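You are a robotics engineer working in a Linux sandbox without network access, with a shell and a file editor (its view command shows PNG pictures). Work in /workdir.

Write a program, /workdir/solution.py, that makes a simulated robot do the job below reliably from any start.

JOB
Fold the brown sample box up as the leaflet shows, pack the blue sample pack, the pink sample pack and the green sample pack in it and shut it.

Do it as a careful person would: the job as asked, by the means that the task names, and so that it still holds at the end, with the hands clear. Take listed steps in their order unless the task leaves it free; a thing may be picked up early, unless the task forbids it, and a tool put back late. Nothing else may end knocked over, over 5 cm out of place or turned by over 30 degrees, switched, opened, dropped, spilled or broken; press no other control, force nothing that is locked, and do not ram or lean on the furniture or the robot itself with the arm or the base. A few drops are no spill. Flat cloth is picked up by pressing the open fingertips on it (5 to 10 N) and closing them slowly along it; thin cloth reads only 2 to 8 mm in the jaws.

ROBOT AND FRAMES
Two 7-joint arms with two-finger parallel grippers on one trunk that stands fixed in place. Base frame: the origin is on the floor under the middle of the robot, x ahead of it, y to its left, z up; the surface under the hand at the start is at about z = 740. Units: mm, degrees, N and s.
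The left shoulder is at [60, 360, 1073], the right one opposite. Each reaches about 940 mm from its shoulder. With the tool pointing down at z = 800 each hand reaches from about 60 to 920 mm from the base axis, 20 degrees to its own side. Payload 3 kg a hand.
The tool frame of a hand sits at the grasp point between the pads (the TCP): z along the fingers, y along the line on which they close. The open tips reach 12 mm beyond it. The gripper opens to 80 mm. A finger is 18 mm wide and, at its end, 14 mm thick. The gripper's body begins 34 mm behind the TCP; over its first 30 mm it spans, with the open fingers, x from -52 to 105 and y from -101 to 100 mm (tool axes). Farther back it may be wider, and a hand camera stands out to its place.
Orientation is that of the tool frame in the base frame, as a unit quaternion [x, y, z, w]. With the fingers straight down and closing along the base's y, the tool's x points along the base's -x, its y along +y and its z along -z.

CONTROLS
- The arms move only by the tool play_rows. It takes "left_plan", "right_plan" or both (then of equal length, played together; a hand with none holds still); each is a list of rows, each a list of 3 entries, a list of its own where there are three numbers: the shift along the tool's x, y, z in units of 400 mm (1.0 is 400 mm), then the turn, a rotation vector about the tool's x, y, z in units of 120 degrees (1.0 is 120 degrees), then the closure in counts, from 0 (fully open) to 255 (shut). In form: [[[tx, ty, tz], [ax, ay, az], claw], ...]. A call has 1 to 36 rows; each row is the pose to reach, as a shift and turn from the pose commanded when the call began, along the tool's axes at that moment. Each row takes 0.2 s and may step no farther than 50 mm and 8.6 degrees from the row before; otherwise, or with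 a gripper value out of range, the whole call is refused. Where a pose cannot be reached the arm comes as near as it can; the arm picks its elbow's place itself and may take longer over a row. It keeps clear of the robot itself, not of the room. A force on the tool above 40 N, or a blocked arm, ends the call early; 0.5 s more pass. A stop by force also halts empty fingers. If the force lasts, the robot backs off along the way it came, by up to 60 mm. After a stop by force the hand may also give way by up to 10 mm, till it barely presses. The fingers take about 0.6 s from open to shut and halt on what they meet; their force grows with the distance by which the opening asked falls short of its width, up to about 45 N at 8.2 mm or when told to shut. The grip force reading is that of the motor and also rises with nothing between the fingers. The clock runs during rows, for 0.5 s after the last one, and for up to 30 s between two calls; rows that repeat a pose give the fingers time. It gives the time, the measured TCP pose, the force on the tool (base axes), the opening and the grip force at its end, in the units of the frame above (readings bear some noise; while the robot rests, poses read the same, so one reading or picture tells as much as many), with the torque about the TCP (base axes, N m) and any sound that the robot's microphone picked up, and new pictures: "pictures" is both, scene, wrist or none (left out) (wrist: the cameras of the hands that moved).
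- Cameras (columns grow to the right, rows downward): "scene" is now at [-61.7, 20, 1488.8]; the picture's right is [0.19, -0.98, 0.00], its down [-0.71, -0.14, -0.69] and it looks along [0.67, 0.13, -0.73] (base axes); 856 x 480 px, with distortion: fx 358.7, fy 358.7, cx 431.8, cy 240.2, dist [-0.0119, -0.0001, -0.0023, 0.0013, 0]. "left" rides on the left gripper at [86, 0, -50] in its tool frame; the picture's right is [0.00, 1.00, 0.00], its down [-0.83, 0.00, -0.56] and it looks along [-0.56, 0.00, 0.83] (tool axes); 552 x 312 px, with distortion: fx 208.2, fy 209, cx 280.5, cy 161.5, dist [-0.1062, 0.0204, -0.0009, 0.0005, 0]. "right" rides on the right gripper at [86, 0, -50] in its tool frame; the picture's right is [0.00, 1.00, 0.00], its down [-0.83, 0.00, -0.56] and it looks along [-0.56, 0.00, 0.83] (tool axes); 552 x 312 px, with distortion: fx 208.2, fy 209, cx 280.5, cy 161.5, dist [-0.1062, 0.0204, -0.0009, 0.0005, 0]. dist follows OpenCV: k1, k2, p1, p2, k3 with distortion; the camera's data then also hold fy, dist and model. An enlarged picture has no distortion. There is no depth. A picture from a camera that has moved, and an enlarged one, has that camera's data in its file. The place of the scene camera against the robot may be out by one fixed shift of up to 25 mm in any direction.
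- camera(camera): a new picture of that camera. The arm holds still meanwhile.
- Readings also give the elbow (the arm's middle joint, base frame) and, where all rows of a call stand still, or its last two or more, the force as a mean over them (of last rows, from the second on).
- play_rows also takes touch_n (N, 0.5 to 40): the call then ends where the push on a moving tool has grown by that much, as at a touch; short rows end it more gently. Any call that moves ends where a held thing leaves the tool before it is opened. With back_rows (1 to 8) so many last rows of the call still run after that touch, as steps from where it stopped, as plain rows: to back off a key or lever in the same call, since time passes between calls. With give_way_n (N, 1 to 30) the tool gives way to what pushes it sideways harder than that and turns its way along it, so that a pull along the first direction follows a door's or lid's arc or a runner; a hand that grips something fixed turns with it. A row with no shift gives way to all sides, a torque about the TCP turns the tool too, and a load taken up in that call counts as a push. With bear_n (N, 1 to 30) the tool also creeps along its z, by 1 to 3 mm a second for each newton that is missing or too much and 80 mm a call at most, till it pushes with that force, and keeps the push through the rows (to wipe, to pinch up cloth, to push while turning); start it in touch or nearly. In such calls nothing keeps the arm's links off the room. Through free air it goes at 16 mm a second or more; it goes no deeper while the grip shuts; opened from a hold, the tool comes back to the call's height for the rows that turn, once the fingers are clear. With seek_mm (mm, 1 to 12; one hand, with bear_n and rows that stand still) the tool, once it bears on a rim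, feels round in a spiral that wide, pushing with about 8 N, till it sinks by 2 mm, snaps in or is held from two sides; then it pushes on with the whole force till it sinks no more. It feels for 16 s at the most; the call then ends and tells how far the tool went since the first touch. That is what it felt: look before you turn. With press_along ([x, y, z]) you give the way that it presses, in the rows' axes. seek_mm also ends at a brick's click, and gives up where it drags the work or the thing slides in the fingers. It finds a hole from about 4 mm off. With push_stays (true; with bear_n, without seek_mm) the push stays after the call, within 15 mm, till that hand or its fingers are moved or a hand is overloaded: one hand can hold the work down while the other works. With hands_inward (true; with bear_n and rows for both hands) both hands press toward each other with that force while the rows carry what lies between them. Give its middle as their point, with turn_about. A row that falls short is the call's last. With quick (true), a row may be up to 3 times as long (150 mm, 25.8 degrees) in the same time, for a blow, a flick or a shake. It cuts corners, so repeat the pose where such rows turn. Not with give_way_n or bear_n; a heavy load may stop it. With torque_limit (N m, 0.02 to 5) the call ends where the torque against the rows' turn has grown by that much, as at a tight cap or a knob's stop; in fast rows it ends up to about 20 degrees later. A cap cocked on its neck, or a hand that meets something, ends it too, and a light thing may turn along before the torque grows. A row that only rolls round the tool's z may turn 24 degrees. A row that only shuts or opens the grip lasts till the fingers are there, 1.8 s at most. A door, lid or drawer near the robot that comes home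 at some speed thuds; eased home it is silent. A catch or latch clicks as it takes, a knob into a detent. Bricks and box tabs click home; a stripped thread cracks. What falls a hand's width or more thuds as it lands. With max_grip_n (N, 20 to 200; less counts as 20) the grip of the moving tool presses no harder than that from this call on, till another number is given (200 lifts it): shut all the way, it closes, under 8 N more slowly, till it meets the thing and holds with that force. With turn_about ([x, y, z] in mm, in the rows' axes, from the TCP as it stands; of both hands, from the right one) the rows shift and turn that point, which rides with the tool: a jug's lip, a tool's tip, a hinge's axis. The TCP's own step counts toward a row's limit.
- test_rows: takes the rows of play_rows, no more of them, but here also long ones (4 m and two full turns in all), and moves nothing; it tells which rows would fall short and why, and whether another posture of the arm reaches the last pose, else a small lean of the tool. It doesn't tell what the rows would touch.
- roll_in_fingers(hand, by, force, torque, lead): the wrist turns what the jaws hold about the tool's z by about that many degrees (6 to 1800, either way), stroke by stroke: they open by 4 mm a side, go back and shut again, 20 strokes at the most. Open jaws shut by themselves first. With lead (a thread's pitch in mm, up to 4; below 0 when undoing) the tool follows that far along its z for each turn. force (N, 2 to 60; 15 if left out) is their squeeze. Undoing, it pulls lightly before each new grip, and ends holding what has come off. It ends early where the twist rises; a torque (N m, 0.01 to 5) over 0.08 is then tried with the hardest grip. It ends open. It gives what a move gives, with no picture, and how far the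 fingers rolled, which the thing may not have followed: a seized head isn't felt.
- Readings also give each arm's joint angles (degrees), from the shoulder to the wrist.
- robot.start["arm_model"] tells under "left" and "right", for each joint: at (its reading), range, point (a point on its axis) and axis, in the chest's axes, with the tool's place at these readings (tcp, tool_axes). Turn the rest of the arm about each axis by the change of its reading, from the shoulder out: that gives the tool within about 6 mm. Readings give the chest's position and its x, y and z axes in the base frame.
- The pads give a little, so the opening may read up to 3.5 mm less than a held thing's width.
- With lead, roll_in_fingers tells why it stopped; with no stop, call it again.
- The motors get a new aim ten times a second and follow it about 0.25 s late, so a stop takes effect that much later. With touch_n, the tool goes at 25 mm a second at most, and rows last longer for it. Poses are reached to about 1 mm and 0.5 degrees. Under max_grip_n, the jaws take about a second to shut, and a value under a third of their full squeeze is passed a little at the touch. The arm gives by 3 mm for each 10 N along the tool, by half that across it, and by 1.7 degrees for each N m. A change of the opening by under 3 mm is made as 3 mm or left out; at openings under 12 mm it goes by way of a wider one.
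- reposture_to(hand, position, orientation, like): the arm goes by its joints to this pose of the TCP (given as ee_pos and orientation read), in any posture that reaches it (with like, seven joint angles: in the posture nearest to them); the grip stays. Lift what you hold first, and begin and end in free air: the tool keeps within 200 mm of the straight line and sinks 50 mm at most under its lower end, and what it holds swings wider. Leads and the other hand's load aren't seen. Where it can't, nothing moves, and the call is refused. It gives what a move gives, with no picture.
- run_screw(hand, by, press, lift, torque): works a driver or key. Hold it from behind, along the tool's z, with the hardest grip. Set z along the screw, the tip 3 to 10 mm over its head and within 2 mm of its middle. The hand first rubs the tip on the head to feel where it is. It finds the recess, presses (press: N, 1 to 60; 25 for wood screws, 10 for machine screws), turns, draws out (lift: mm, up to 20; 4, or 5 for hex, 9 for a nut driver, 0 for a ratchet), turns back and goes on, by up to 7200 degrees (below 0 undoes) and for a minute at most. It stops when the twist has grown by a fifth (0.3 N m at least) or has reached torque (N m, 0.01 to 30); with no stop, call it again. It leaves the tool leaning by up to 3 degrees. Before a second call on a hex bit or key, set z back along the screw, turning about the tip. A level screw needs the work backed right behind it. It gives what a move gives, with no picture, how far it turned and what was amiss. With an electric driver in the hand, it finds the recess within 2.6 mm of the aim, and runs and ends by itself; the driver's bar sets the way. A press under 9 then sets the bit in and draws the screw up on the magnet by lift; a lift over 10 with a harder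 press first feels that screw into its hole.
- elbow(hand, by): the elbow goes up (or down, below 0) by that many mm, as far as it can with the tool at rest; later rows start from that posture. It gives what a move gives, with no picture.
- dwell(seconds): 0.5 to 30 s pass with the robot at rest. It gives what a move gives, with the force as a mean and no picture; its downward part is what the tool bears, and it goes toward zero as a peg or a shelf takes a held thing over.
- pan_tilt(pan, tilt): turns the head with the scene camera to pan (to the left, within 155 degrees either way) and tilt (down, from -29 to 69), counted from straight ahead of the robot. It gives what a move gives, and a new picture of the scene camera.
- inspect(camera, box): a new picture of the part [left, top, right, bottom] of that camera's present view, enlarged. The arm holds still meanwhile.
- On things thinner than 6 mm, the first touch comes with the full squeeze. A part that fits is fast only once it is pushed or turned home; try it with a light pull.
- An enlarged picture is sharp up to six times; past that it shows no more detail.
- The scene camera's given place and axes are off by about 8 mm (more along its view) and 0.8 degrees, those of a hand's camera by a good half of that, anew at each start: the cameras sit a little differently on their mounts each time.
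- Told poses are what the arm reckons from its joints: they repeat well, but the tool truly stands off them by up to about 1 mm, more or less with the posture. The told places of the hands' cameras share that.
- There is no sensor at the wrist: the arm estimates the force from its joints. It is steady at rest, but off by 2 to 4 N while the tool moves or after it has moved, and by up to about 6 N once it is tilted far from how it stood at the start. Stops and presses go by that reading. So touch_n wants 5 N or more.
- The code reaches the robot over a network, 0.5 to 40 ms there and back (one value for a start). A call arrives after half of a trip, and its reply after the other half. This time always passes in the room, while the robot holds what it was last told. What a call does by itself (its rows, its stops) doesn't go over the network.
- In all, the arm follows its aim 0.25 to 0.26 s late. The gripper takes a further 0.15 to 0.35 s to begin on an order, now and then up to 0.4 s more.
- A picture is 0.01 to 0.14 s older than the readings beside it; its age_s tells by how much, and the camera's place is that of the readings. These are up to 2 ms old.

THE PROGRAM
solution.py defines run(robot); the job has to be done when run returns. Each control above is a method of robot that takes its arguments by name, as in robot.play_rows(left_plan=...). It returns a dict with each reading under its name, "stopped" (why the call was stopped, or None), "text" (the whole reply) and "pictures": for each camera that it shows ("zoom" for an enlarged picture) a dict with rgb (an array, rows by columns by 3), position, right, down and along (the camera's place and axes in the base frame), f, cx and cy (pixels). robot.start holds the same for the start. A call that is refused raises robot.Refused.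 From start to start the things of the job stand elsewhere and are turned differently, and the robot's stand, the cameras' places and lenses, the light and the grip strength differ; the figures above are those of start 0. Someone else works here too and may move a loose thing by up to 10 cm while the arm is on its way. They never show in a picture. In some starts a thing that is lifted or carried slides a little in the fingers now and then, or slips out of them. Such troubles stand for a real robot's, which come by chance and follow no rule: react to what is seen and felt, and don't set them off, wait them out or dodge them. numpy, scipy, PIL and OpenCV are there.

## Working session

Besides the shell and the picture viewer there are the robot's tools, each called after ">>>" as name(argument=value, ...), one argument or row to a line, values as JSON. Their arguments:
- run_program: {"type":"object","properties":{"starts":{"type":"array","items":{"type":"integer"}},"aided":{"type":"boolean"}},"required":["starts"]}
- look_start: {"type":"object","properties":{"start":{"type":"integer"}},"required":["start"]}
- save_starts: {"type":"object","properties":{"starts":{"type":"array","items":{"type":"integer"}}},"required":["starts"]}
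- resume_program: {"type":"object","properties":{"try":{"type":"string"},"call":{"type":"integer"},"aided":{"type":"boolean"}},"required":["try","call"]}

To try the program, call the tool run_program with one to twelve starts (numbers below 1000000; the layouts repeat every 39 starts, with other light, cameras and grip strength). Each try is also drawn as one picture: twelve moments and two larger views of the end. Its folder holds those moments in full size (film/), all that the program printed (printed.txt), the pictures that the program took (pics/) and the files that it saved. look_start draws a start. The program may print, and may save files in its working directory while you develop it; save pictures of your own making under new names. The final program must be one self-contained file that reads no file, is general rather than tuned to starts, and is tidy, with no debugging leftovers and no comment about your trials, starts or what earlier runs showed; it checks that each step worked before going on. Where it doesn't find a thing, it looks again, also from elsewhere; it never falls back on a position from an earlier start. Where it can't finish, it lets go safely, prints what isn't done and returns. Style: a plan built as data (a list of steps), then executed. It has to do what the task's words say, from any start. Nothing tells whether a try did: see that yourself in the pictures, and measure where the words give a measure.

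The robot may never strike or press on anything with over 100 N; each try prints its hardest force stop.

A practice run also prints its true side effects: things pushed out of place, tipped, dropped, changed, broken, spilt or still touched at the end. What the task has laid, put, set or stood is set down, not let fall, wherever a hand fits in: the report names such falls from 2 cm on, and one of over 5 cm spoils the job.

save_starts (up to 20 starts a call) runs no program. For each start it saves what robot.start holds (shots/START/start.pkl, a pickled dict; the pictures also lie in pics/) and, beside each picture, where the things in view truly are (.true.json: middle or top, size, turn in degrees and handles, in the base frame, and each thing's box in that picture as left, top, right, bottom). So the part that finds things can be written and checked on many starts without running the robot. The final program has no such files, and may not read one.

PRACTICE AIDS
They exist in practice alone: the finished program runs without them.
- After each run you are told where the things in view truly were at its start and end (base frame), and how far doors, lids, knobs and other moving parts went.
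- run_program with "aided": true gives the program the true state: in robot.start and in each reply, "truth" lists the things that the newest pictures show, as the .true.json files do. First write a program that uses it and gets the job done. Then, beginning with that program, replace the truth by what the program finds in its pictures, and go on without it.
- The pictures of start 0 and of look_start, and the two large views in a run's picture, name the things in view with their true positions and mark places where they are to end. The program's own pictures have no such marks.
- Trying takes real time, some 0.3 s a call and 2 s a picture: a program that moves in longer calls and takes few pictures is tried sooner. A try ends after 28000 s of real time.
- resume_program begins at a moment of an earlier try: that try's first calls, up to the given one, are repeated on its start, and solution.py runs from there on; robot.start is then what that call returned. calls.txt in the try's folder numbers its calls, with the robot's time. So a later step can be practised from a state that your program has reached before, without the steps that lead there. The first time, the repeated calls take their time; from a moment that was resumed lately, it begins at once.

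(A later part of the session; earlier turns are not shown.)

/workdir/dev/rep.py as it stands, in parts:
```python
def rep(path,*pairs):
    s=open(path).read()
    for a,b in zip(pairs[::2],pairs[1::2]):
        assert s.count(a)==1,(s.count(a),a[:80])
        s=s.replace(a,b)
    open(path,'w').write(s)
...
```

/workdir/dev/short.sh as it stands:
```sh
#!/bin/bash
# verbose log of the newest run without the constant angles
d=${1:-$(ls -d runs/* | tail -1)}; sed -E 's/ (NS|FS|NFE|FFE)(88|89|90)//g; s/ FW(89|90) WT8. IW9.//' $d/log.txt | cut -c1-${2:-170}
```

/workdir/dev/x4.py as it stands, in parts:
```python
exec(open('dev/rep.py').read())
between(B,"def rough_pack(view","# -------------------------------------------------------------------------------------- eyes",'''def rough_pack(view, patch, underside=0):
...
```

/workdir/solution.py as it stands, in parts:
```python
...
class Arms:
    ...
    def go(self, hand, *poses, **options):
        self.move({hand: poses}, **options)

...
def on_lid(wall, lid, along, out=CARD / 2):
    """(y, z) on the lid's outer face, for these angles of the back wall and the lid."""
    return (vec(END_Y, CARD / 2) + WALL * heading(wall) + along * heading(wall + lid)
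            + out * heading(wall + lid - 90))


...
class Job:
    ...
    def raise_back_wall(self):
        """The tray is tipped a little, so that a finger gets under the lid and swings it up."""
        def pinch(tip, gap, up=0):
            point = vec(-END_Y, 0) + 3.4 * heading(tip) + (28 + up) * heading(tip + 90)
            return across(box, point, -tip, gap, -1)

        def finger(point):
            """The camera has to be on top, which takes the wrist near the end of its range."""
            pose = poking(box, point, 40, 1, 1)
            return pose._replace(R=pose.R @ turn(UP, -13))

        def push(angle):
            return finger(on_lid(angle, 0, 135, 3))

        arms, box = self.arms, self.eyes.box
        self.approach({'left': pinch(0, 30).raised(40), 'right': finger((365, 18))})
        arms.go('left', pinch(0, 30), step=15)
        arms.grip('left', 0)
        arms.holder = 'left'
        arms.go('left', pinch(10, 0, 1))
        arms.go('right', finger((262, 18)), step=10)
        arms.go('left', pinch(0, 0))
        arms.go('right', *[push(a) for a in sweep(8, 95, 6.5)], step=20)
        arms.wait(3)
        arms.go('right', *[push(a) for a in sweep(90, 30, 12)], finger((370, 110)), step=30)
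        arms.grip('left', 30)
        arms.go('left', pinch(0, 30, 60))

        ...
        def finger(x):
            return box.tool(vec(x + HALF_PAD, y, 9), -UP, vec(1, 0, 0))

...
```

```bash
cd /workdir && dev/short.sh "" 170; cat src/z_debug.py
```

```text
edge 342 left 448 station 499 -40 box(498,-42,179) NBE88 FBE88  b(68,-260,9,-34) p(-103,-332,9,25) g(-224,-236,9,-83) err(1.4,0.9,-0.4) NS+89 FS+89 NFE+90 FFE+90 FW+89
4 t325 raise the back wall 
      5 L[14.6 -231.3 190.1] f[0.2 1.1 2.6] w30.0 g0 R[6.6 406.6 189.8] f[-0.1 -0.1 0.3] w0.0 g34 box(498,-42,179) NBE88 FBE88
      6 L[0.9 -78.2 79.7] f[-1.2 -0.1 2.7] w30.0 g0 R[-0.2 379.7 22.2] f[0.1 2.0 1.5] w0.0 g34 box(498,-42,179) NBE88 FBE88
      8 L[0.4 -77.7 40.0] f[0.4 0.6 1.5] w30.0 g0 box(498,-42,179) NBE88 FBE88
      9 L[0.6 -77.8 39.8] f[0.6 0.6 1.5] w9.4 g44 box(498,-42,179) NBE88 FBE88
      10 L[0.3 -84.8 41.3] f[-0.5 1.5 0.4] w9.4 g44 box(498,-40,178,t10) NBE88 FBE88
      11 R[-1.9 282.6 22.5] f[-1.8 13.3 3.2] w0.0 g34 box(500,-29,179) NBE88 FBE88 FW90 WT75 IW105 F45 L11
      12 L[-1.9 -85.8 39.8] f[1.1 -20.6 5.9] w9.1 g44 box(500,-33,179) NBE88 FBE88 FW90 WT75 IW105 F50 L10
      13 R[0.1 83.9 187.2] f[-1.5 0.7 -0.5] w0.0 g34 box(498,-42,179,t1) NBE88 FBE88 FW90 WT75 IW105 F17 L50
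      15 R[0.4 384.4 113.8] f[1.5 1.7 -0.3] w0.0 g34 box(499,-41,179) NBE88 FBE88 FW90 WT75 IW105 F18 BW24 L50
      16 L[0.1 -78.3 39.5] f[-0.0 0.1 0.7] w30.0 g0 box(498,-41,179) NBE88 FBE88 FW90 WT75 IW104 F18 BW24 L50
      17 L[-0.2 -79.4 99.3] f[-1.4 0.7 0.2] w30.0 g0 box(498,-41,179) NBE88 FBE88 FW90 WT75 IW104 F18 BW24 L50
      18 L[28.8 -386.3 189.6] f[0.2 1.8 1.5] w30.0 g0 R[11.9 434.7 190.3] f[0.9 0.9 0.1] w0.0 g34 box(498,-41,179) NBE88 FBE88 FW90 WT75 IW104 F18 BW24 L23
      19 L[42.5 -540.6 189.9] f[-1.0 0.4 1.8] w30.0 g0 R[18.2 459.5 190.2] f[0.3 0.6 -0.8] w0.0 g34 box(498,-41,179) NBE88 FBE88 FW90 WT75 IW104 F18 BW24 L23
    ok box(498,-41,179) NBE88 FBE88 FW90 WT75 IW104 F18 BW24 L23  err(1.0,0.1,-1.1) F-18 BW+19 L-23
21 t358 fold the near wing up 
      22 R[-44.2 169.8 185.1] f[0.1 0.3 -0.1] w0.0 g34 box(498,-41,179) NBE88 FBE88 FW90 WT75 IW104 F18 BW24 L23
      24 R[-45.0 260.5 23.5] f[0.9 0.1 0.8] w0.0 g34 box(498,-56,179,t32) NBE87 FBE87 FW90 WT75 IW104 F18 BW21 L14
      25 L[145.2 218.1 20.0] f[-1.6 2.1 1.3] w0.0 g34 box(498,-56,179,t32) NBE87 FBE87 FW90 WT75 IW104 F18 BW21 L14
      26 L[144.9 217.5 14.8] f[-1.5 -0.3 5.8] w0.0 g33 R[-44.8 260.7 16.0] f[4.0 0.8 16.6] w0.0 g34 box(498,-58,179,t35) NBE87 FBE87 FW90 WT75 IW104 F18 BW21 L14
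      27 R[-44.8 260.7 15.5] f[5.4 1.3 22.3] w0.0 g34 box(498,-58,179,t35) NBE87 FBE87 FW90 WT75 IW104 F18 BW21 L14
      28 R[-44.9 260.7 15.5] f[5.9 1.4 24.6] w0.0 g34 box(498,-58,179,t35) NBE87 FBE87 FW90 WT75 IW104 F18 BW21 L14
      29 L[140.1 217.6 14.6] f[2.0 0.7 4.0] w0.0 g33 box(498,-58,179,t35) NBE87 FBE87 FW90 WT75 IW104 F18 BW21 L14
      30 L[135.5 217.6 14.6] f[5.6 -0.2 4.4] w0.0 g33 box(498,-58,179,t35) NBE87 FBE87 FW90 WT75 IW104 F18 BW21 L14
      31 L[135.0 217.6 14.6] f[10.5 -1.6 5.5] w0.0 g33 box(498,-58,179,t35) NBE87 FBE87 FW90 WT75 IW104 F18 BW21 L14
      32 L[117.7 216.8 45.6] f[9.3 -4.6 6.4] w0.0 g33 box(500,-58,179,t35) NBE87 FBE87 FW90 WT75 IW104 NW52 F18 BW21 L14
      33 L[141.1 216.8 17.1] f[-0.4 1.5 2.1] w0.0 g33 box(500,-58,179,t35) NBE87 FBE87 FW90 WT75 IW104 NW22 F18 BW21 L14
      34 L[73.3 217.2 22.0] f[-1.4 -0.9 8.2] w0.0 g34 box(500,-58,179,t35) NBE87 FBE87 FW90 WT75 IW104 NW158 F18 BW21 L14
      36 L[105.9 217.0 88.7] f[-1.9 0.3 0.2] w0.0 g33 box(500,-58,179,t35) NBE87 FBE87 FW90 WT75 IW104 NW92 F18 BW21 L14
      37 L[48.4 -538.6 189.9] f[-1.3 0.5 1.5] w0.0 g33 box(500,-58,179,t35) NBE87 FBE87 FW90 WT75 IW104 NW92 F18 BW21 L14
      39 R[-44.8 169.9 185.3] f[0.3 -0.1 -0.3] w0.0 g34 box(501,-41,178) NBE87 FBE87 FW90 WT75 IW104 NW92 F18 BW20 L17
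      40 R[12.8 460.2 189.7] f[-0.4 0.5 0.3] w0.0 g34 box(501,-41,178) NBE87 FBE87 FW90 WT75 IW104 NW92 F18 BW20 L17
42 t418 fold the near wing up #2 <- box(501,-41,178) NBE87 FBE87 FW90 WT75 IW104 NW92 F18 BW20 L17 err(1.0,0.0,-0.1) NW-41 F-18 BW+14 L-17
      43 R[-44.6 192.4 169.2] f[-0.2 1.2 1.5] w0.0 g34 box(501,-41,178) NBE87 FBE87 FW90 WT75 IW104 NW92 F18 BW20 L17
      45 R[-44.9 260.5 23.5] f[-0.0 0.8 0.9] w0.0 g34 box(500,-56,179,t32) NBE87 FBE87 FW90 WT75 IW104 NW92 F18 BW20 L14
      46 L[137.1 217.0 25.5] f[-0.4 0.9 1.1] w0.0 g33 box(500,-56,179,t32) NBE87 FBE87 FW90 WT75 IW104 NW92 F18 BW20 L14
      47 R[-45.0 260.6 16.0] f[4.6 1.5 15.1] w0.0 g34 box(500,-58,179,t34) NBE87 FBE87 FW90 WT75 IW104 NW92 F18 BW20 L14
      48 R[-45.1 260.6 15.5] f[5.9 2.1 20.5] w0.0 g34 box(500,-58,179,t34) NBE87 FBE87 FW90 WT75 IW104 NW92 F18 BW20 L14
      49 L[78.0 216.6 21.5] f[-0.3 -0.7 6.1] w0.0 g33 box(500,-57,179,t33) NBE86 FBE87 FW90 WT75 IW104 NW158 F18 BW20 L13
      51 L[108.9 217.2 87.2] f[-1.3 -0.3 1.7] w0.0 g33 box(500,-57,179,t33) NBE86 FBE87 FW90 WT75 IW104 NW95 F18 BW20 L13
      52 L[51.6 -539.5 190.2] f[-0.6 0.3 0.0] w0.0 g33 box(500,-57,179,t33) NBE86 FBE87 FW90 WT75 IW104 NW95 F18 BW20 L13
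      54 R[-45.1 192.2 169.5] f[-0.3 0.9 0.4] w0.0 g34 box(500,-42,179) NBE86 FBE87 FW90 WT75 IW104 NW95 F18 BW20 L17
      55 R[14.7 459.8 190.5] f[1.1 0.5 -0.4] w0.0 g34 box(500,-42,179) NBE86 FBE87 FW90 WT75 IW104 NW95 F18 BW20 L17
    ok box(500,-42,179) NBE86 FBE87 FW90 WT75 IW104 NW95 F18 BW20 L17  err(1.2,0.1,-0.8) F-18 BW+13 L-17
57 t464 fold the far wing up 
      58 L[39.8 176.7 119.6] f[-1.3 1.5 1.1] w0.0 g34 box(500,-42,179) NBE86 FBE87 FW90 WT75 IW104 NW95 F18 BW20 L17
      60 L[39.6 220.6 23.0] f[-2.7 1.3 4.0] w0.0 g33 box(501,-54,179,t30) NBE86 FBE87 FW90 WT75 IW104 NW95 F18 BW20 L14
      61 R[-144.2 244.5 19.6] f[-0.5 0.1 0.6] w0.0 g34 box(500,-55,179,t30) NBE86 FBE87 FW90 WT75 IW104 NW94 F18 BW20 L14
      62 L[39.9 221.0 16.4] f[2.3 -3.5 15.4] w0.0 g33 R[-144.2 244.8 14.8] f[3.0 1.6 5.5] w0.0 g34 box(500,-58,179,t34) NBE86 FBE87 FW90 WT75 IW104 NW94 F18 BW20 L14
      63 L[39.7 221.1 15.4] f[4.3 -5.7 21.4] w0.0 g33 box(500,-58,179,t34) NBE86 FBE87 FW90 WT75 IW104 NW94 F18 BW20 L14
      64 L[39.7 221.1 15.3] f[5.0 -6.6 23.7] w0.0 g33 box(500,-58,179,t34) NBE86 FBE87 FW90 WT75 IW104 NW94 F18 BW20 L14
      65 L[39.6 221.2 15.3] f[4.8 -6.7 23.8] w0.0 g33 box(500,-58,179,t34) NBE86 FBE87 FW90 WT75 IW104 NW94 F18 BW20 L14
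      66 L[39.6 221.2 15.2] f[5.5 -7.4 25.8] w0.0 g33 box(500,-58,179,t34) NBE86 FBE87 FW90 WT75 IW104 NW94 F18 BW20 L14
      67 R[-140.0 244.4 15.1] f[-4.5 -0.7 0.6] w0.0 g34 box(500,-58,179,t34) NBE86 FBE87 FW90 WT75 IW104 NW94 F18 BW20 L14
      68 R[-137.6 245.6 15.9] f[-18.1 1.8 -0.6] w0.0 g34 box(501,-59,178,t34) NBE86 FBE87 FW90 WT75 IW104 NW94 F18 BW20 L14
      69 R[-118.7 246.3 48.3] f[-10.0 3.3 6.9] w0.0 g34 box(501,-60,178,t34) NBE86 FBE87 FW90 WT75 IW104 NW94 FW59 F18 BW20 L14
      70 R[-143.2 243.9 18.5] f[0.3 0.8 0.3] w0.0 g33 box(501,-60,178,t34) NBE86 FBE87 FW90 WT75 IW104 NW94 FW26 F18 BW20 L14
      71 R[-77.4 244.6 24.0] f[-2.5 0.0 3.5] w0.0 g34 box(501,-60,178,t34) NBE86 FBE87 FW90 WT75 IW104 NW94 FW158 F18 BW20 L14
      73 R[-106.6 244.4 91.8] f[-0.0 0.1 0.1] w0.0 g34 box(501,-60,178,t34) NBE86 FBE87 FW90 WT75 IW104 NW94 FW92 F18 BW20 L14
      74 R[18.1 458.2 190.4] f[-0.1 1.5 1.1] w0.0 g34 box(501,-60,178,t34) NBE86 FBE87 FW90 WT75 IW104 NW94 FW92 F18 BW20 L14
      75 L[39.3 176.3 119.9] f[-1.1 1.4 1.0] w0.0 g33 box(501,-44,178) NBE86 FBE87 FW90 WT75 IW104 NW94 FW92 F18 BW20 L17
      76 L[47.8 -540.9 189.5] f[-1.3 0.5 -0.2] w0.0 g33 box(501,-44,178) NBE86 FBE87 FW90 WT75 IW104 NW94 FW92 F18 BW20 L17
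    ok box(501,-44,178) NBE86 FBE87 FW90 WT75 IW104 NW94 FW92 F18 BW20 L17  err(1.4,0.4,-0.5) FW+6 F-18 BW+13 L-17
78 t515 fold the flap up 
      79 L[0.6 153.2 95.3] f[-1.3 0.7 1.4] w0.0 g33 box(501,-44,178) NBE86 FBE87 FW90 WT75 IW104 NW94 FW92 F18 BW20 L17
      81 L[-0.2 186.9 22.0] f[-1.4 -1.1 1.7] w0.0 g33 box(501,-54,178,t27) NBE86 FBE87 FW90 WT75 IW104 NW94 FW92 F18 BW20 L14
      82 R[-7.9 340.5 19.2] f[0.6 1.0 -1.0] w0.0 g34 box(501,-53,178,t27) NBE86 FBE87 FW90 WT75 IW104 NW94 FW92 F18 BW20 L13
      83 L[-0.4 186.5 16.3] f[2.4 -4.7 16.6] w0.0 g34 R[-7.8 340.5 14.6] f[1.3 0.4 5.0] w0.0 g34 box(501,-58,178,t33) NBE86 FBE87 FW90 WT75 IW104 NW94 FW92 F18 BW20 L13
      84 L[-0.4 186.5 16.2] f[3.4 -6.1 20.2] w0.0 g33 box(501,-58,178,t33) NBE86 FBE87 FW90 WT75 IW104 NW94 FW92 F18 BW20 L13
      85 L[-0.4 186.5 16.2] f[4.5 -7.4 24.0] w0.0 g33 box(501,-58,178,t33) NBE86 FBE87 FW90 WT75 IW104 NW94 FW92 F18 BW20 L13
      86 R[-7.4 334.5 14.7] f[2.4 1.5 2.3] w0.0 g34 box(501,-58,178,t33) NBE86 FBE87 FW90 WT75 IW104 NW94 FW92 F18 BW20 L13
      87 R[-7.1 332.3 14.7] f[2.9 8.5 3.9] w0.0 g34 box(501,-58,178,t33) NBE86 FBE87 FW90 WT75 IW104 NW94 FW92 F18 BW20 L13
      88 R[-7.3 331.2 14.6] f[2.9 12.4 4.9] w0.0 g34 box(501,-58,178,t33) NBE86 FBE87 FW90 WT75 IW104 NW94 FW92 F18 BW20 L13
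      89 R[-7.4 310.3 44.4] f[1.5 3.8 -1.6] w0.0 g34 box(501,-58,178,t33) NBE86 FBE87 FW90 WT75 IW104 NW94 FW92 F69 BW20 L13
   TROUBLE the fingertip has slipped off the edge
      90 R[2.4 306.0 103.6] f[-0.2 -0.7 -0.3] w0.0 g34 box(501,-58,178,t33) NBE86 FBE87 FW90 WT75 IW104 NW94 FW92 F32 BW20 L13
      91 L[0.2 173.4 62.7] f[-1.4 1.4 1.0] w0.0 g34 box(502,-44,178,t14) NBE86 FBE87 FW90 WT75 IW104 NW94 FW92 F32 BW18 L16
      92 R[12.6 457.0 190.4] f[-0.3 0.1 1.2] w0.0 g33 box(502,-42,178,t1) NBE86 FBE87 FW90 WT75 IW104 NW94 FW92 F32 BW17 L16
      93 L[56.2 -542.2 190.4] f[-1.0 0.3 1.0] w0.0 g33 box(502,-42,178) NBE86 FBE87 FW90 WT75 IW104 NW94 FW92 F32 BW17 L17
97 t548 fold the flap up #2 <- box(502,-42,178) NBE86 FBE87 FW90 WT75 IW104 NW94 FW92 F32 BW17 L17 err(0.8,-0.2,-1.4) FW+6 F+5 BW+14 L-17
      98 L[-0.1 155.1 94.3] f[-0.9 1.7 2.6] w0.0 g33 box(502,-42,178) NBE86 FBE87 FW90 WT75 IW104 NW94 FW92 F32 BW17 L17
      100 L[-0.3 186.3 22.3] f[-0.4 1.9 1.0] w0.0 g34 box(502,-49,178,t24) NBE86 FBE87 FW90 WT75 IW104 NW94 FW92 F32 BW17 L13
      101 R[-8.6 337.0 18.1] f[0.4 0.3 0.9] w0.0 g34 box(501,-50,178,t26) NBE86 FBE87 FW90 WT75 IW104 NW94 FW92 F31 BW18 L13
      102 L[-0.4 186.6 16.4] f[2.8 -5.2 15.7] w0.0 g33 box(501,-54,178,t31) NBE86 FBE87 FW90 WT75 IW104 NW94 FW92 F30 BW18 L13
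      103 L[-0.4 186.6 16.3] f[3.9 -6.9 19.6] w0.0 g33 box(501,-54,178,t31) NBE86 FBE87 FW90 WT75 IW104 NW94 FW92 F30 BW18 L13
      104 L[-0.4 186.7 16.3] f[4.7 -7.6 21.8] w0.0 g33 box(501,-54,178,t31) NBE86 FBE87 FW90 WT75 IW104 NW94 FW92 F30 BW18 L13
      105 R[-7.5 292.4 37.0] f[0.3 4.0 -0.7] w0.0 g33 box(501,-54,178,t31) NBE86 FBE86 FW90 WT75 IW104 NW94 FW92 F103 BW18 L13
      107 R[-8.2 321.2 81.9] f[-0.2 1.1 -0.1] w0.0 g34 box(501,-54,178,t31) NBE86 FBE86 FW90 WT75 IW104 NW94 FW92 F53 BW18 L13
      108 R[5.0 459.1 189.9] f[0.2 -0.7 -0.9] w0.0 g34 box(501,-55,178,t31) NBE86 FBE86 FW90 WT75 IW104 NW94 FW92 F53 BW18 L13
      109 L[0.1 154.3 94.3] f[-0.8 -0.5 0.2] w0.0 g34 box(502,-41,178) NBE86 FBE86 FW90 WT75 IW104 NW94 FW92 F53 BW18 L17
      110 L[65.7 -539.6 190.0] f[-1.3 0.9 1.6] w0.0 g33 box(502,-41,178) NBE86 FBE86 FW90 WT75 IW104 NW94 FW92 F53 BW18 L17
    ok box(502,-41,178) NBE86 FBE86 FW90 WT75 IW104 NW94 FW92 F53 BW18 L17  err(1.0,-0.1,-0.7) FW+6 F+7 BW+13 L-17
end 112
# ======== debug overlay
import pickle as _pk, os as _os, traceback as _tb
np.set_printoptions(precision=1,suppress=True,linewidth=200)
TRUTH={}; _LOG=open('log.txt','w'); _PICS=[]; _J=[None]
def log(*a): print(*a,file=_LOG,flush=True)
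_NAMES={'right side':'near side','left side':'far side','right front ear':'near front ear','left front ear':'far front ear','right back ear':'near back ear','left back ear':'far back ear',
 'right lid wing':'near wing','left lid wing':'far wing','lid flap':'flap'}
_ORD=['near side','far side','near front ear','far front ear','near back ear','far back ear','front wall','wall top','inner wall','near wing','far wing','flap','back wall','lid']
_ab=lambda n:''.join(w[0] for w in n.split()).upper()
def _tang():
    o={}
    for n,t in TRUTH.items():
        if 'now' in t: n=n.replace('brown sample box ',''); o[_NAMES.get(n,n)]=t['now']
    return o
def _state():
    b=TRUTH.get('brown sample box'); a=_tang()
    if not b: return ''
    return f"box({b['centre'][0]:.0f},{b['centre'][1]:.0f},{b['yaw']%360:.0f}"+(f",t{b['tilt']}" if b.get('tilt') else '')+") "+' '.join(f"{_ab(n)}{a[n]:.0f}" for n in _ORD if abs(a.get(n,0))>2)
def _packs():
    b=TRUTH.get('brown sample box'); o=''
    if not b: return ''
    B=Frame(*b['centre'][:2],b['yaw'])
    for c in COLOURS:
        t=TRUTH.get(c+' sample pack')
        if t: p=B.to_local(t['centre']); o+=f" {c[0]}({p[0]:.0f},{p[1]:.0f},{p[2]:.0f},{wrap(t['yaw']-B.yaw,180):.0f}"+(f",t{t['tilt']}" if t.get('tilt') else '')+")"
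    return o
_call=Arms.call; _N=[0]
def _dcall(s,control,**kw):
    _N[0]+=1
    if not TRUTH:
        for t in s.robot.start.get('truth') or []: TRUTH[t['name']]=t
    r=_call(s,control,**kw)
    for t in r.get('truth') or []: TRUTH[t['name']]=dict(t,n=_N[0])
    if r.get('pictures') and SAVE:
        _pk.dump(dict(control=control,kw={k:v for k,v in kw.items() if 'plan' not in k},pictures={k:{a:(cv2.imencode('.png',b)[1] if a=='rgb' else b) for a,b in c.items()} for k,c in r['pictures'].items()},truth=dict(TRUTH),n=_N[0],step=_STEP[0],aim={h:tuple(s.aim[h]) for h in HANDS},read={k:v for k,v in s.readings.items() if k.startswith(('left_','right_'))}),open(f'p{_N[0]:04d}.pkl','wb'))
    ex=[l[:200] for l in r['text'].split('\n') if any(w in l for w in('heard','leant','out of reach'))]
    if r['stopped'] and 'as much as' not in r['stopped']: ex.append(r['stopped'][:70]+' '+''.join(l[-24:] for l in r['text'].split('\n') if 'hardest' in l))
    if ex: log('   !',_N[0],*ex)
    if VERBOSE and any(v in _STEP[0] for v in VERBOSE) and control=='play_rows':
        B=_J[0].eyes.box if _J[0] else Frame(0,0,0); f=lambda v:'['+' '.join(f'{x:.1f}' for x in v)+']'
        log('     ',_N[0],*[f"{h[0].upper()}{f(B.to_local(s.measured(h).p))} f{f(B.R.T@s.force(h))} w{s.width(h):.1f} g{s.readings[h+'_gripper_force']:.0f}" for h in HANDS if h+'_plan' in kw],_state() if r.get('truth') else '')
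    return r
Arms.call=_dcall; _STEP=['start']
_carry=carry_out
_DEPTH=[0]
def carry_out(job,step):
    _J[0]=job; top=not _DEPTH[0]
    if top:
        if FROM[0] and FROM[0] not in step.what: return True
        FROM[0]=None
        if UNTIL and UNTIL in step.what: return False
    act=step.act; acted=[]
    def a(k):
        acted.append(k); _STEP[0]=step.what
        log(f"{_N[0]} t{job.arms.readings['clock']:.0f} {'' if top else 'NEED# '}{step.what}"+(f' #{k+1}' if k else ''),('<- '+_state()+' '+_cmp(job)+(_packs() if 'pack' in step.what else '')) if k or not top else '')
        try: act(k)
        except Trouble as e: log('   TROUBLE',str(e)[:200]); raise
    _DEPTH[0]+=1
    try: ok=_carry(job,step._replace(act=a))
    except Trouble as e: log('   FAILED with',e); raise
    finally: _DEPTH[0]-=1
    if acted: log('   ','ok' if ok else 'FAILED',_state(),_packs() if any(w in step.what for w in('pack','lid')) else '',_cmp(job))
    return ok
def _cmp(job):
    E=job.eyes; b=TRUTH.get('brown sample box'); T=_tang()
    if not b: return f"seen({E.box.x:.0f},{E.box.y:.0f},{E.box.yaw%360:.0f}) "+' '.join(f"{_ab(n)}{E.angles[n]:.0f}" for n in _ORD if E.angles[n]>2)+''.join(f" {c[0]}({E.box.to_local(p.origin)[0]:.0f},{E.box.to_local(p.origin)[1]:.0f},{wrap(p.yaw-E.box.yaw,180):.0f})" for c,p in E.packs.items() if any(w in _STEP[0] for w in('pack','room')))
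    return f"err({E.box.x-b['centre'][0]:.1f},{E.box.y-b['centre'][1]:.1f},{wrap(E.box.yaw-b['yaw']):.1f}) "+' '.join(f"{_ab(n)}{E.angles[n]-T.get(n,0):+.0f}" for n in _ORD if abs(E.angles[n]-T.get(n,0))>4 and n not in('wall top','inner wall'))
_cs=Job.choose_station
def _dcs(s):
    _cs(s)
    if RESUME: s.station=Frame(*RESUME['station'],180); s.berth=Frame(max(s.station.x,s.eyes.edge+115),s.station.y,180)
    log(f'edge {s.eyes.edge:.0f} left {s.eyes.left:.0f} station {s.station.x:.0f} {s.station.y:.0f}',_state(),_packs(),_cmp(s))
Job.choose_station=_dcs
_sv=Eyes.survey
def _dsv(s):
    if not RESUME: return _sv(s)
    for k,(e,t) in RESUME['cams'].items():
        if k!='zoom': s.cameras[k].error,s.cameras[k].tint=vec(*e),vec(*t)
    s.edge,s.left,s.box,s.obstacles=RESUME['edge'],RESUME['left'],Frame(*RESUME['box']),np.zeros((0,2)); s.angles.update(RESUME['angles']); s.arms.clicks=2*(s.angles['front wall']>80)
    s.packs={c:Pack(*p) for c,p in RESUME['packs'].items()}; s.sightings=dict.fromkeys(COLOURS)
    s.look()
Eyes.survey=_dsv
_run=run
def run(robot):
    try: _run(robot)
    except Exception: log(_tb.format_exc()); raise
    log('end',_N[0])
DROPS=[]
_carryp=Job.carry
def _dcarry(s,goal,sag):
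    B=s.eyes.box
    if DROPS and abs(B.to_local(goal.p)[1])<30 and 'pack the '+DROPS[0][0] in _STEP[0]:
        _,x,y,dyaw=DROPS.pop(0); log('   DROP',x,y,dyaw)
        _carryp(s,Pose(B.to_base((x,y,goal.p[2]-TABLE)),turn(UP,dyaw)@goal.R,0),sag); s.arms.grip('left',50); s.arms.wait(1); s.arms.go('left',s.arms.aim['left'].raised(30)); s.arms.grip('left',0); raise Trouble('dropped')
    _carryp(s,goal,sag)
Job.carry=_dcarry
_pb=Eyes.pack_below
def _dpb(s,hand,c):
    p=_pb(s,hand,c); q=s.box.to_local(p.origin)
    if p.underside>3: log(f'   below {c} ({q[0]:.0f},{q[1]:.0f},{p.underside+9:.0f},{wrap(p.yaw-s.box.yaw,180):.0f}) true',_packs())
    return p
Eyes.pack_below=_dpb
SPLIT=[]
_mv=Arms.move
def _dmv(s,paths,step=45.0,**o):
    if SPLIT and SPLIT[0]<=_N[0]<=SPLIT[1] and len(list(paths.values())[0])>1:
        for ps in zip(*paths.values()): _mv(s,{h:[p] for h,p in zip(paths,ps)},step,**o)
    else: _mv(s,paths,step,**o)
Arms.move=_dmv
ABORT=[]
_mv2=Arms.move
def _dmv2(s,paths,step=45.0,**o):
    _mv2(s,paths,step,**o)
    if ABORT and 'shut' in _STEP[0] and _tang().get('lid',0)>ABORT[0]: ABORT.pop(0); raise Trouble('aborted')
Arms.move=_dmv2
```

View /workdir/runs/085_start540/film.png

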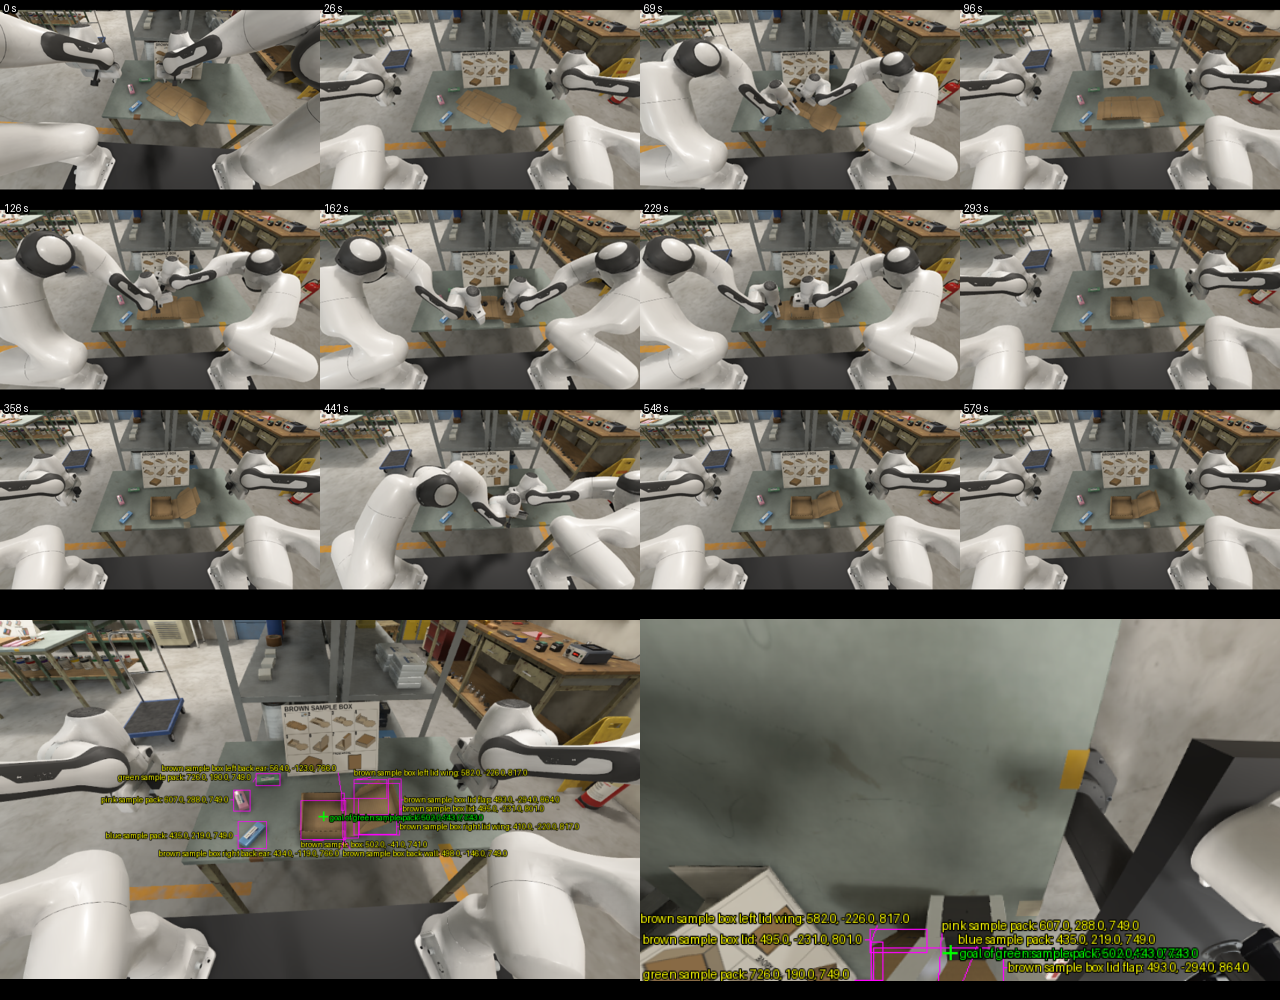

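```bash
cd /workdir && cat dev/rep.py && cat mr mk && python3 - <<'E'
exec(open('dev/rep.py').read())
rep(C,"return finger(on_lid(angle, 0, 135, 3))","return finger(on_lid(angle, 0, np.interp(angle, (45, 80), (174, 135)), 3))",
"arms.go('right', finger((262, 18)), step=10)","arms.go('right', finger((301, 18)), step=10)")
E
./mr 081_start540 164 'raise the back wall' "UNTIL='pack the blue'" ; tail -3 solution.py | cut -c1-200
```

```text
def rep(path,*pairs):
    s=open(path).read()
    for a,b in zip(pairs[::2],pairs[1::2]):
        assert s.count(a)==1,(s.count(a),a[:80])
        s=s.replace(a,b)
    open(path,'w').write(s)
def between(path,a,b,new):
    s=open(path).read(); assert s.count(a)==1,(s.count(a),a); i=s.index(a); j=s.index(b,i) if b else len(s)
    open(path,'w').write(s[:i]+new+s[j:])
A,B,C,Z='src/a_base.py','src/b_eyes.py','src/c_job.py','src/z_debug.py'
#!/usr/bin/env python3
# ./mr 070_start57 386 'shut the lid' [settings] : builds solution.py for a resume at that call (real vision)
import sys,subprocess
exec(open('/workdir/dev/off.py').read())
run,n,step=sys.argv[1],int(sys.argv[2]),sys.argv[3]
R=load(run); cams,b,_=calib(R); d=[d for d in R if d['n']<=n][-1]; h=[l for l in open(f'runs/{run}/log.txt') if l.startswith('edge')][0].split(); b=tbox(d)
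S=dict(cams={k:(c.error.round(3).tolist(),c.tint.round(4).tolist()) for k,c in cams.items()},edge=float(h[1]),left=float(h[3]),station=(float(h[5]),float(h[6])),box=(b.x,b.y,b.yaw),angles=tang(d),packs={c:(tpack(d,c).x,tpack(d,c).y,tpack(d,c).yaw) for c in COLOURS})
subprocess.run(['./mk','b_eyes',f"VERBOSE=('',); RESUME={S!r}; FROM=[{step!r}]\n"+(sys.argv[4] if len(sys.argv)>4 else '')]); print('state of call',d['n'])
#!/bin/bash
# usage: ./mk eyesfile 'python settings'
cd /workdir; cat src/a_base.py src/$1.py src/c_job.py src/z_debug.py > solution.py
echo "SAVE=True; VERBOSE=(); FROM=[None]; UNTIL=None; SEED={}; RESUME=None" >> solution.py; echo "$2" >> solution.py; python3 -m py_compile solution.py
state of call 164
SAVE=True; VERBOSE=(); FROM=[None]; UNTIL=None; SEED={}; RESUME=None
VERBOSE=('',); RESUME={'cams': {'scene': ([-3.581, 4.357, 8.18, -0.144, -0.097, -0.67], [-0.117, -0.1333]), 'left': ([-1.068, 2.215, -4.212, 0.135, 0.01, 0.026], [-0.0612, 0.0073]), 'right': ([1.073, 
UNTIL='pack the blue'
```

>>> resume_program(
  try="081_start540",
  call=164,
  aided=true,
)

```text
start 540: the program ran to its end; ended at 757 s after 212 calls; force stops 0; side effects: none; picture: runs/086_start540/film.png
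truly, at the start (base frame, mm): brown sample box middle [549.0, -33.0, 741.0], turned 145.0 degrees; blue sample pack middle [435.0, 219.0, 749.0], turned 145.0 degrees; brown sample box inside top [548.0, -34.0, 743.0], turned 145.0 degrees; pink sample pack middle [607.0, 288.0, 749.0], turned -156.0 degrees; green sample pack middle [726.0, 190.0, 749.0], turned -84.0 degrees; brown sample box back wall middle [488.0, -120.0, 741.0], turned to -0.0 degrees (shut 90.0, open 0.0); brown sample box right side middle [454.0, 33.0, 741.0], turned to 0.0 degrees (shut 90.0, open 0.0); brown sample box right back ear middle [394.0, -53.0, 741.0], turned to 0.0 degrees (shut 90.0, open 0.0); brown sample box front wall middle [609.0, 54.0, 741.0], turned to -0.0 degrees (shut 90.0, open 0.0); brown sample box right front ear middle [515.0, 121.0, 741.0], turned to -0.0 degrees (shut 90.0, open 0.0); brown sample box lid middle [431.0, -202.0, 741.0], turned to 0.0 degrees (shut 90.0, open 0.0); brown sample box left side middle [644.0, -99.0, 741.0], turned to 0.0 degrees (shut 90.0, open 0.0); brown sample box right lid wing middle [343.0, -144.0, 741.0], turned to 0.0 degrees (shut 90.0, open 0.0); brown sample box left back ear middle [583.0, -185.0, 741.0], turned to 0.0 degrees (shut 90.0, open 0.0); brown sample box wall top middle [625.0, 76.0, 741.0], turned to -0.0 degrees (shut 90.0, open 0.0); brown sample box inner wall middle [640.0, 98.0, 741.0], turned to 0.0 degrees (shut 90.0, open 0.0)
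truly, at the end (base frame, mm): brown sample box middle [494.0, -231.0, 785.0], turned 0.0 degrees; blue sample pack middle [435.0, 219.0, 749.0], turned 145.0 degrees; brown sample box inside top [494.0, -229.0, 785.0], turned 0.0 degrees; pink sample pack middle [607.0, 288.0, 749.0], turned -156.0 degrees; green sample pack middle [726.0, 190.0, 749.0], turned -84.0 degrees; brown sample box front wall middle [494.0, -287.0, 849.0], turned to 89.4 degrees (shut 90.0, open 0.0); brown sample box left front ear middle [431.0, -284.0, 848.0], turned to 89.6 degrees (shut 90.0, open 0.0); brown sample box inner wall middle [494.0, -281.0, 846.0], turned to 94.5 degrees (shut 90.0, open 0.0); brown sample box wall top middle [494.0, -272.0, 868.0], turned to 84.6 degrees (shut 90.0, open 0.0); brown sample box left side middle [402.0, -218.0, 805.0], turned to 88.9 degrees (shut 90.0, open 0.0); brown sample box right side middle [586.0, -219.0, 805.0], turned to 88.9 degrees (shut 90.0, open 0.0); brown sample box left back ear middle [430.0, -150.0, 763.0], turned to 86.5 degrees (shut 90.0, open 0.0); brown sample box right back ear middle [560.0, -151.0, 763.0], turned to 86.5 degrees (shut 90.0, open 0.0); brown sample box back wall middle [495.0, -138.0, 742.0], turned to 32.4 degrees (shut 90.0, open 0.0)
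truly, parts that move: brown sample box back wall turns from 90 (shut) to 0 (open) degrees: -0 at the start, -1.8 to 87.9 on the way, 32.4 at the end; brown sample box right side turns from 90 (shut) to 0 (open) degrees: 0 at the start, 0 to 89 on the way, 88.9 at the end; brown sample box right back ear turns from 90 (shut) to 0 (open) degrees: 0 at the start, 0 to 120.2 on the way, 86.5 at the end; brown sample box front wall turns from 90 (shut) to 0 (open) degrees: -0 at the start, -0 to 89.6 on the way, 89.4 at the end; brown sample box right front ear turns from 90 (shut) to 0 (open) degrees: -0 at the start, -0 to 89.6 on the way, 89.6 at the end; brown sample box lid turns from 90 (shut) to 0 (open) degrees: 0 at the start, -1.7 to 10.4 on the way, -0.3 at the end; brown sample box left side turns from 90 (shut) to 0 (open) degrees: 0 at the start, 0 to 89 on the way, 88.9 at the end; brown sample box right lid wing turns from 90 (shut) to 0 (open) degrees: 0 at the start, 0 to 166.5 on the way, 98.5 at the end
fold the near wing up: the fingertip has missed the edge
put the blank back: the box has been moved
put the blank back: the box has been moved
put the blank back: the box has been moved
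Not done: pack the blue pack; pack the pink pack; make room for the green pack; pack the green pack; leave room for the wings; shut the lid
```

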